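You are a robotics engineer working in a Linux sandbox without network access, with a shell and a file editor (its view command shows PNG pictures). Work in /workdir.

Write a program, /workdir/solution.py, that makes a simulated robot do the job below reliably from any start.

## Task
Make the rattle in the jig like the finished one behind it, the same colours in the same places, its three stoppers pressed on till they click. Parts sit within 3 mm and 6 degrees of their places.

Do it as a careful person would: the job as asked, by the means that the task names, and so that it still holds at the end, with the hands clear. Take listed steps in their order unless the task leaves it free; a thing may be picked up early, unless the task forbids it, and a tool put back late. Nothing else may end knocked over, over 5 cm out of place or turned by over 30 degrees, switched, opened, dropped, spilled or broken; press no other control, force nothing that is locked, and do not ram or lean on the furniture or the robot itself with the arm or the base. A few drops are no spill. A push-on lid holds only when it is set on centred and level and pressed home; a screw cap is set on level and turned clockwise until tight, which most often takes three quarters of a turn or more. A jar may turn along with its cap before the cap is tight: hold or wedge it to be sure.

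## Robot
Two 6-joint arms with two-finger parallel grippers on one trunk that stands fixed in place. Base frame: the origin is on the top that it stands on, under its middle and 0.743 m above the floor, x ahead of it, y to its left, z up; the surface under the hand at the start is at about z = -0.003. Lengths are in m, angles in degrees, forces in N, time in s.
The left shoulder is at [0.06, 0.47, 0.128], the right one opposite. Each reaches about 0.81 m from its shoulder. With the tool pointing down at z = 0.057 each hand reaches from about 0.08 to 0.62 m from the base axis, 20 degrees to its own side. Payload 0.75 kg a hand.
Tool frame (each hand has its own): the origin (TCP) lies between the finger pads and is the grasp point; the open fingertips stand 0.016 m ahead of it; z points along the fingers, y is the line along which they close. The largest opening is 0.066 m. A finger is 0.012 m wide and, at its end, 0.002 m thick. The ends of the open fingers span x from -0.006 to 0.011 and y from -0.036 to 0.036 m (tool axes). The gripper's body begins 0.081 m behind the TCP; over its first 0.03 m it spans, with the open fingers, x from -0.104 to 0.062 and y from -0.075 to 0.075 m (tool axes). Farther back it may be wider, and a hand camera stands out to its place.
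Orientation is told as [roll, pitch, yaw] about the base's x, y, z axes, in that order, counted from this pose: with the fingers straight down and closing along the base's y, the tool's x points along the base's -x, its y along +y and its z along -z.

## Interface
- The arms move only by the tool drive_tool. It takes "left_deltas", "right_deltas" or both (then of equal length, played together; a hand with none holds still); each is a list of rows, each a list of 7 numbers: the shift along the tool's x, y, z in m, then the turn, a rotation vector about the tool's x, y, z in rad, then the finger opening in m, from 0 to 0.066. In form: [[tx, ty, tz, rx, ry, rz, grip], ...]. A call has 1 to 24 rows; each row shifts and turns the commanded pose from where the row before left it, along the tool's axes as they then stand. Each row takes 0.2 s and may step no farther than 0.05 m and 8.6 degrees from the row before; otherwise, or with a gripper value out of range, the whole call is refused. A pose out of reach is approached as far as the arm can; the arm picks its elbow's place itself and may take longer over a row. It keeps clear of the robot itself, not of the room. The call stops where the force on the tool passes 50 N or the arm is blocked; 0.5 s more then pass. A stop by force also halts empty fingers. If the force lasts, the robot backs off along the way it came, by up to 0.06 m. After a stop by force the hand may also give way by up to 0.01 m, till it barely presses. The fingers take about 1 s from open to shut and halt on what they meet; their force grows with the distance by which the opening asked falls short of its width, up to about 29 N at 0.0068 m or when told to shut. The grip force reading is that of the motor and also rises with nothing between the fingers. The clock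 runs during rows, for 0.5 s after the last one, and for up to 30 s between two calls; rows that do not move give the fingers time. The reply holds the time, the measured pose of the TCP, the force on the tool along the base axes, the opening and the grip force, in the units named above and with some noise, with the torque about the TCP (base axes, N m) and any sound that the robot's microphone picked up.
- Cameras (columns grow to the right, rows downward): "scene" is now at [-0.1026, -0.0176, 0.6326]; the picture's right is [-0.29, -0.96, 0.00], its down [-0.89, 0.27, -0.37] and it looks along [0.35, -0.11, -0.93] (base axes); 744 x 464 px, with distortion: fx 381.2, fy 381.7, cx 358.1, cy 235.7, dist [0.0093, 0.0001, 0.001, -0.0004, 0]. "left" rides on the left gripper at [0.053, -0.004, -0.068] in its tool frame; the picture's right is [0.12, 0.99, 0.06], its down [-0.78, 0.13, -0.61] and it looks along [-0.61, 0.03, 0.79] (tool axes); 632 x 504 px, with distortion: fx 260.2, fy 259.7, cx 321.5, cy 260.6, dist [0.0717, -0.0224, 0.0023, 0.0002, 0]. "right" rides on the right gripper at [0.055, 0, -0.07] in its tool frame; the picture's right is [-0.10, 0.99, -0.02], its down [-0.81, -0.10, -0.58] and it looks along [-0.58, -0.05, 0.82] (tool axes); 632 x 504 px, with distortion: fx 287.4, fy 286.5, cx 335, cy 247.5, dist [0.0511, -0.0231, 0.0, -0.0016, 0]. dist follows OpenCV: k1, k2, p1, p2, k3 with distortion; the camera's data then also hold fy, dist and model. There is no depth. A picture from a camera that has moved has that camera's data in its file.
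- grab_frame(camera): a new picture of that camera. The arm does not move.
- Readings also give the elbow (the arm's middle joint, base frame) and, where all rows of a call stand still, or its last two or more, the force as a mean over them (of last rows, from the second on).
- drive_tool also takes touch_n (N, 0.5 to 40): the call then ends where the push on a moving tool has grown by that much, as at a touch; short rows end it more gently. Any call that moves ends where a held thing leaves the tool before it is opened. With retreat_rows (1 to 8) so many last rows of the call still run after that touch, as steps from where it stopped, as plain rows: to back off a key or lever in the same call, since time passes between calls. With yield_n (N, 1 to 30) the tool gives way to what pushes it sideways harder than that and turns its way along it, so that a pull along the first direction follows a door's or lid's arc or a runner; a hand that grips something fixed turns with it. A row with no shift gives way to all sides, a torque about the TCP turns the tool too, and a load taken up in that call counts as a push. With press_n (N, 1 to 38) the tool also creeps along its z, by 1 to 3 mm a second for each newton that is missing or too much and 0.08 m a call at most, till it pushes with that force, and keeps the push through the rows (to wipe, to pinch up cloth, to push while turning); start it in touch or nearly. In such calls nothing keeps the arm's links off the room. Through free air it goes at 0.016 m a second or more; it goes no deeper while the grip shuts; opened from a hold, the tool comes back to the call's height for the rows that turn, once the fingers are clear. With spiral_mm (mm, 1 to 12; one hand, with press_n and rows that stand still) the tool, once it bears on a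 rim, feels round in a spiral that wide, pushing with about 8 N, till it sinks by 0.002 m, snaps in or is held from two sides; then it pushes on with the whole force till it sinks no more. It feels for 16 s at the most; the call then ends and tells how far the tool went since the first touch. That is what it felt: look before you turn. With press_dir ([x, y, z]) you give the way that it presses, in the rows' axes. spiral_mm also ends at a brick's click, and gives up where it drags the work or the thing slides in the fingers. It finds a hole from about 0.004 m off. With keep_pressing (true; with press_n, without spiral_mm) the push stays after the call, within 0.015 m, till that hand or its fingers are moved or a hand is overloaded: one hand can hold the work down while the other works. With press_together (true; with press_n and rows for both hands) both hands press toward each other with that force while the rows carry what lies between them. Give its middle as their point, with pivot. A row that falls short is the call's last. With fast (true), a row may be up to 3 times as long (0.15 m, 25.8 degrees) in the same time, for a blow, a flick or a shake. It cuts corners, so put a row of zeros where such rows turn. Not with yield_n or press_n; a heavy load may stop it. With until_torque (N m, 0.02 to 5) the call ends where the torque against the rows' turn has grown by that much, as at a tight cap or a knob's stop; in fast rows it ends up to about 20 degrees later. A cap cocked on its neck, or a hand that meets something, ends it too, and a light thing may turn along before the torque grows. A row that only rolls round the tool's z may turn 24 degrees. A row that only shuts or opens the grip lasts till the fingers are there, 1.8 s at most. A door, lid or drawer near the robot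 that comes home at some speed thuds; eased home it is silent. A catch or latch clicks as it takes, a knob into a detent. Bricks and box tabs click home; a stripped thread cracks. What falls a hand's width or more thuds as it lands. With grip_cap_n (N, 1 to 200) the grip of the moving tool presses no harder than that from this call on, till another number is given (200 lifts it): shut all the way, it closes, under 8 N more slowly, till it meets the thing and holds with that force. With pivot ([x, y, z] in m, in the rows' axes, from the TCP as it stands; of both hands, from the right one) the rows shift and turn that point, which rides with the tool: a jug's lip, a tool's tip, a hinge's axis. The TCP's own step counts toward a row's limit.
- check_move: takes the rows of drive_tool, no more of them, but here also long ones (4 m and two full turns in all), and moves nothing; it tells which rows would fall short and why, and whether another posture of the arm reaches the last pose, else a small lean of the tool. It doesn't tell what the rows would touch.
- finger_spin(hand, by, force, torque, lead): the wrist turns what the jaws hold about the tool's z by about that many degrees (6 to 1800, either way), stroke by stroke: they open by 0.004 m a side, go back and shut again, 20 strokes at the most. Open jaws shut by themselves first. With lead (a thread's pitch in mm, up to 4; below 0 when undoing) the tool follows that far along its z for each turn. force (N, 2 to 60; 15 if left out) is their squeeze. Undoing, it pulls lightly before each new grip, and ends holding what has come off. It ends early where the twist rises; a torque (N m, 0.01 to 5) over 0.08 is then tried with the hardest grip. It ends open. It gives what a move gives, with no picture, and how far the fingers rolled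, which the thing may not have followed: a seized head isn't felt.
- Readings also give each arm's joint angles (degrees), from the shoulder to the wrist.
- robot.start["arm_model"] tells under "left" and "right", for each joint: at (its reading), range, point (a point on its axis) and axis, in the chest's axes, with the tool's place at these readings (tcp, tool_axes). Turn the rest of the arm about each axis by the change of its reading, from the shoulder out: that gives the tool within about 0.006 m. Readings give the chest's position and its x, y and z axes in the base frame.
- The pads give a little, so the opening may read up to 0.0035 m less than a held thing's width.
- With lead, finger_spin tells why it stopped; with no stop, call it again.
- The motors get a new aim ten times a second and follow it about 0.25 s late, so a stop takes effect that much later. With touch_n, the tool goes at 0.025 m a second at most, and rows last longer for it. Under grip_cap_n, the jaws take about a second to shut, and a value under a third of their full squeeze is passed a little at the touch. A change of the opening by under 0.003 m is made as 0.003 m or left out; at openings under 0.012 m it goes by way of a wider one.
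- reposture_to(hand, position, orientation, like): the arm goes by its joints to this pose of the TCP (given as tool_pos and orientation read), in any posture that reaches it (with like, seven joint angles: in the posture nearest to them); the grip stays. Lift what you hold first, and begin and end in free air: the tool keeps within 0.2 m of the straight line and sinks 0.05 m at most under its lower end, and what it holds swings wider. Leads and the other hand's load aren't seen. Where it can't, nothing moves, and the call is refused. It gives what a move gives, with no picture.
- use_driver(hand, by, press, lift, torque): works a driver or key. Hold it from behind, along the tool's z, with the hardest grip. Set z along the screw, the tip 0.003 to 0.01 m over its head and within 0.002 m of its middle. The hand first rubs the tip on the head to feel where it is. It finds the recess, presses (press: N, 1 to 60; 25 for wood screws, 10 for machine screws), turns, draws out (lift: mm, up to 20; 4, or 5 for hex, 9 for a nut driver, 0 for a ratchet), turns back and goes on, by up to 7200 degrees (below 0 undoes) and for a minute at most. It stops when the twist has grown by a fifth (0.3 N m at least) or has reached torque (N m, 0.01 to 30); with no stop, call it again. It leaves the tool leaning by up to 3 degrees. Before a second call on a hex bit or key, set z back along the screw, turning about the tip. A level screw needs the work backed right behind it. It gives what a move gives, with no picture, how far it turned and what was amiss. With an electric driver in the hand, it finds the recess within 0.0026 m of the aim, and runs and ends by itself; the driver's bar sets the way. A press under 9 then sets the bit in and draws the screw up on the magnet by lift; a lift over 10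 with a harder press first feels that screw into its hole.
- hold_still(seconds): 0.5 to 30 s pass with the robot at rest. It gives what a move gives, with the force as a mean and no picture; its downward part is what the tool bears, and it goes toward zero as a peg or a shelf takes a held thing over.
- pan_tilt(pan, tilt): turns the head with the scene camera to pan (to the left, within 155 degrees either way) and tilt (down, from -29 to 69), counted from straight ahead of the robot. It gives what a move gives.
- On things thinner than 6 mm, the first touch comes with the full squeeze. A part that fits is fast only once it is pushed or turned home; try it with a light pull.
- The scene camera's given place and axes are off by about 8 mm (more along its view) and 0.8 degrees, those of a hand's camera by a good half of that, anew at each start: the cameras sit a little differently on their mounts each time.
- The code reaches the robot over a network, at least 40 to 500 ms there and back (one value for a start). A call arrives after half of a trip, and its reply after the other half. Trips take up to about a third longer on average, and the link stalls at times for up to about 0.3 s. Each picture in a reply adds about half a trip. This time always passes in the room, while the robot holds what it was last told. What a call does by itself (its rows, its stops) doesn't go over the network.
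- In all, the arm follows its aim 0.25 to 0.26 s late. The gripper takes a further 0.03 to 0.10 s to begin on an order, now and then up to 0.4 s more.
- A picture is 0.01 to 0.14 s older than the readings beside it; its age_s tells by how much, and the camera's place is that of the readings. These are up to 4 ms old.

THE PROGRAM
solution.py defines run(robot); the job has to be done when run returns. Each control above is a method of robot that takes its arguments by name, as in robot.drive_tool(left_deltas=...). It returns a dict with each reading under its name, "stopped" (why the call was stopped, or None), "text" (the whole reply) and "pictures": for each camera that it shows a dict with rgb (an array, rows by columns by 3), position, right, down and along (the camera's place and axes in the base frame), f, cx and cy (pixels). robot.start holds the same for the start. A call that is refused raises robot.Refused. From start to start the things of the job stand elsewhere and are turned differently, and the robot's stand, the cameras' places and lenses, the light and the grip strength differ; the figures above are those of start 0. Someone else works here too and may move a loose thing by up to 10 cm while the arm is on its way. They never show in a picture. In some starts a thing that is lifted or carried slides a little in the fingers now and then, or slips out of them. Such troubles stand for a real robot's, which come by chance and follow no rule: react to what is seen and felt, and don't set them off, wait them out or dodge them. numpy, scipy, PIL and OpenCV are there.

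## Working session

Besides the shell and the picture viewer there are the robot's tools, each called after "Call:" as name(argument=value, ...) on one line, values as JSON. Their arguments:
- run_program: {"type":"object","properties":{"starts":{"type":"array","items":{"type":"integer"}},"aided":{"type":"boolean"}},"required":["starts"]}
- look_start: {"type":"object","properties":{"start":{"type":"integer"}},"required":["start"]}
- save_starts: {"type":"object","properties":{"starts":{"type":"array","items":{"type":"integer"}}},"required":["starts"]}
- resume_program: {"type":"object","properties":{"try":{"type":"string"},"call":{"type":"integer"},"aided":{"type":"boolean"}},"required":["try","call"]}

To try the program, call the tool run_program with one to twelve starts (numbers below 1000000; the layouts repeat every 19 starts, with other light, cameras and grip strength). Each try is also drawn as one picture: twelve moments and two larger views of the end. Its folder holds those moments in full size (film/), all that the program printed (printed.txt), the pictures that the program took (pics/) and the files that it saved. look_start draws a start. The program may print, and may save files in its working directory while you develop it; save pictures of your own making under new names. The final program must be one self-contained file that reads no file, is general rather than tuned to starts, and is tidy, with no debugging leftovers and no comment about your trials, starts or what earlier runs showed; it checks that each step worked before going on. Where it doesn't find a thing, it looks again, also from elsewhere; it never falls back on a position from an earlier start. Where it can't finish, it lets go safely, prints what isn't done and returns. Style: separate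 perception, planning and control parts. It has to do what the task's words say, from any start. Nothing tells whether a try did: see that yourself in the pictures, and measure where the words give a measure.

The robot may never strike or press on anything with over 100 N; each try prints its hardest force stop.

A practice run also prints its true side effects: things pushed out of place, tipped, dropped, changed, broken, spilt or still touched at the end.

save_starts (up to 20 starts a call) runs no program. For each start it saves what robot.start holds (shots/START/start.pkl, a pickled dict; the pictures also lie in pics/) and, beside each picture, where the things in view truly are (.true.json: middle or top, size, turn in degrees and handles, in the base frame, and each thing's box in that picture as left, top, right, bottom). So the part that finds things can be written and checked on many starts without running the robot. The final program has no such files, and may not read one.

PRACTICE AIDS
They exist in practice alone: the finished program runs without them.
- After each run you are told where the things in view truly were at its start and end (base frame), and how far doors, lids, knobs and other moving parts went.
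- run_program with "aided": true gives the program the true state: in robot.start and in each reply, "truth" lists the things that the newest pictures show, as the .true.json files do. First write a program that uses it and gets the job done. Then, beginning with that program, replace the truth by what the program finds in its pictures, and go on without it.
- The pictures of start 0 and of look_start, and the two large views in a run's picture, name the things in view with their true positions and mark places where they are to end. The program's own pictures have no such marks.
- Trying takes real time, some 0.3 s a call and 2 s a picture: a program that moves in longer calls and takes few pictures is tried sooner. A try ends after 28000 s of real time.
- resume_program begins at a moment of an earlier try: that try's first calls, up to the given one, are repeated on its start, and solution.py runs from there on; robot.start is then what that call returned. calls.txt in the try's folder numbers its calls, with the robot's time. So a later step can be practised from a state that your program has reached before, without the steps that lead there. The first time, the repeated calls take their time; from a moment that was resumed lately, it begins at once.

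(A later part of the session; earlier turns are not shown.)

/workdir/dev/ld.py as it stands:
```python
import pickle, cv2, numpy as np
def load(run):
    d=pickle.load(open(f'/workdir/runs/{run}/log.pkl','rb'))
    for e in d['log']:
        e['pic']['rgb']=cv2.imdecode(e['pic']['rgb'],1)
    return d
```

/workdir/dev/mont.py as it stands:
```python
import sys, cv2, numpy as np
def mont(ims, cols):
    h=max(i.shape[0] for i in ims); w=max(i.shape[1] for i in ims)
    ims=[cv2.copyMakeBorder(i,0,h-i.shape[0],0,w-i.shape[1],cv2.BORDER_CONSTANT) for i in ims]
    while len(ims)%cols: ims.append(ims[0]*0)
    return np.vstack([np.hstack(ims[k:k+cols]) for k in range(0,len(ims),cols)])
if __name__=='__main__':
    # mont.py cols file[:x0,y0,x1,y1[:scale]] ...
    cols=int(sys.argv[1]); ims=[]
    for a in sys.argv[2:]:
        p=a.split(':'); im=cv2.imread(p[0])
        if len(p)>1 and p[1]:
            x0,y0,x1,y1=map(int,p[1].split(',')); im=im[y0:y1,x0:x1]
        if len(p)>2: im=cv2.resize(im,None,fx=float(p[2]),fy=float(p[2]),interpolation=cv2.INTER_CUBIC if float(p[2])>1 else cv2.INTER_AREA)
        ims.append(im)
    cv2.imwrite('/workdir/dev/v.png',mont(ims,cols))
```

View /workdir/dev/v.png

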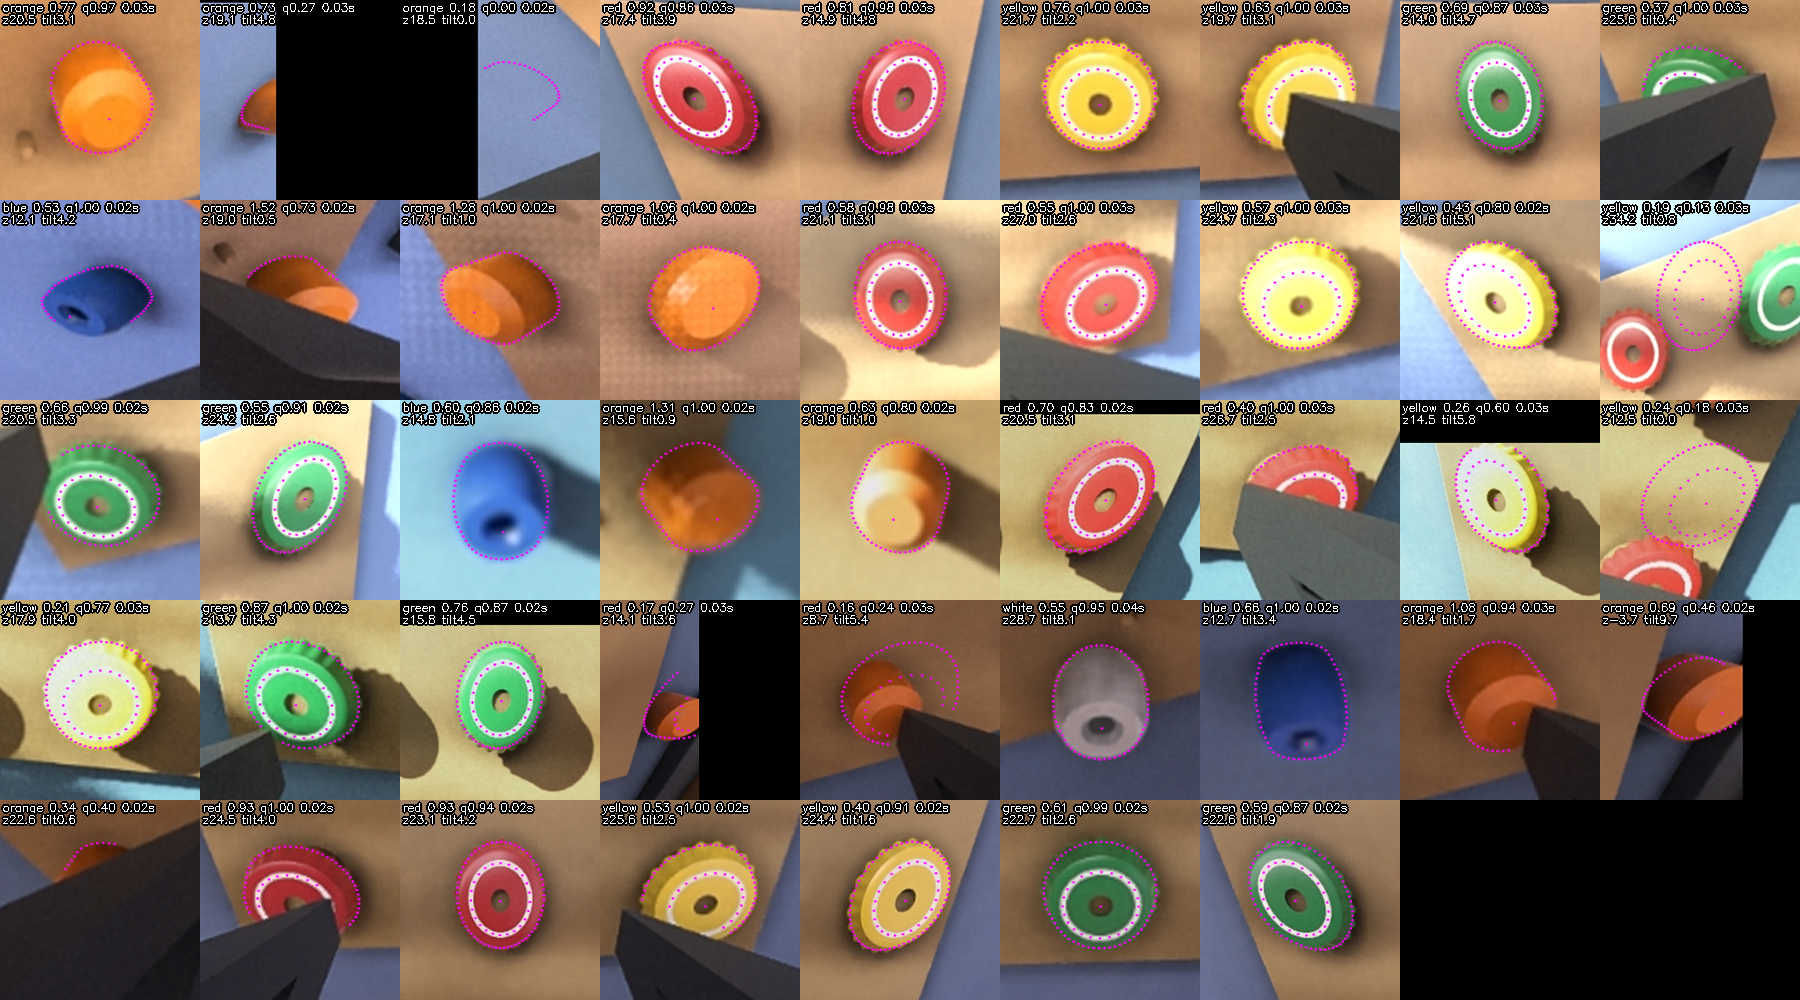

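```bash
cd /workdir/dev; cat > t2.py <<'E'
from ld import *
from mont import mont
d=load('007_start3'); a=d['log'][10]['pic']['rgb'][...,::-1]; b=d['log'][6]['pic']['rgb'][...,::-1]; c=cv2.imread('../runs/004_start1/pics/008_right.png'); e=d['log'][2]['pic']['rgb'][...,::-1]
f=lambda im,x,y,r=45:cv2.resize(im[max(0,y-r):y+r,x-r:x+r],None,fx=5*45/r,fy=5*45/r,interpolation=cv2.INTER_CUBIC)
cv2.imwrite('v.png',mont([f(a,425,45),f(b,460,132),f(c,530,175),f(e,365,450,54)],4))
E
python3 t2.py
```

```text
(no output)
```

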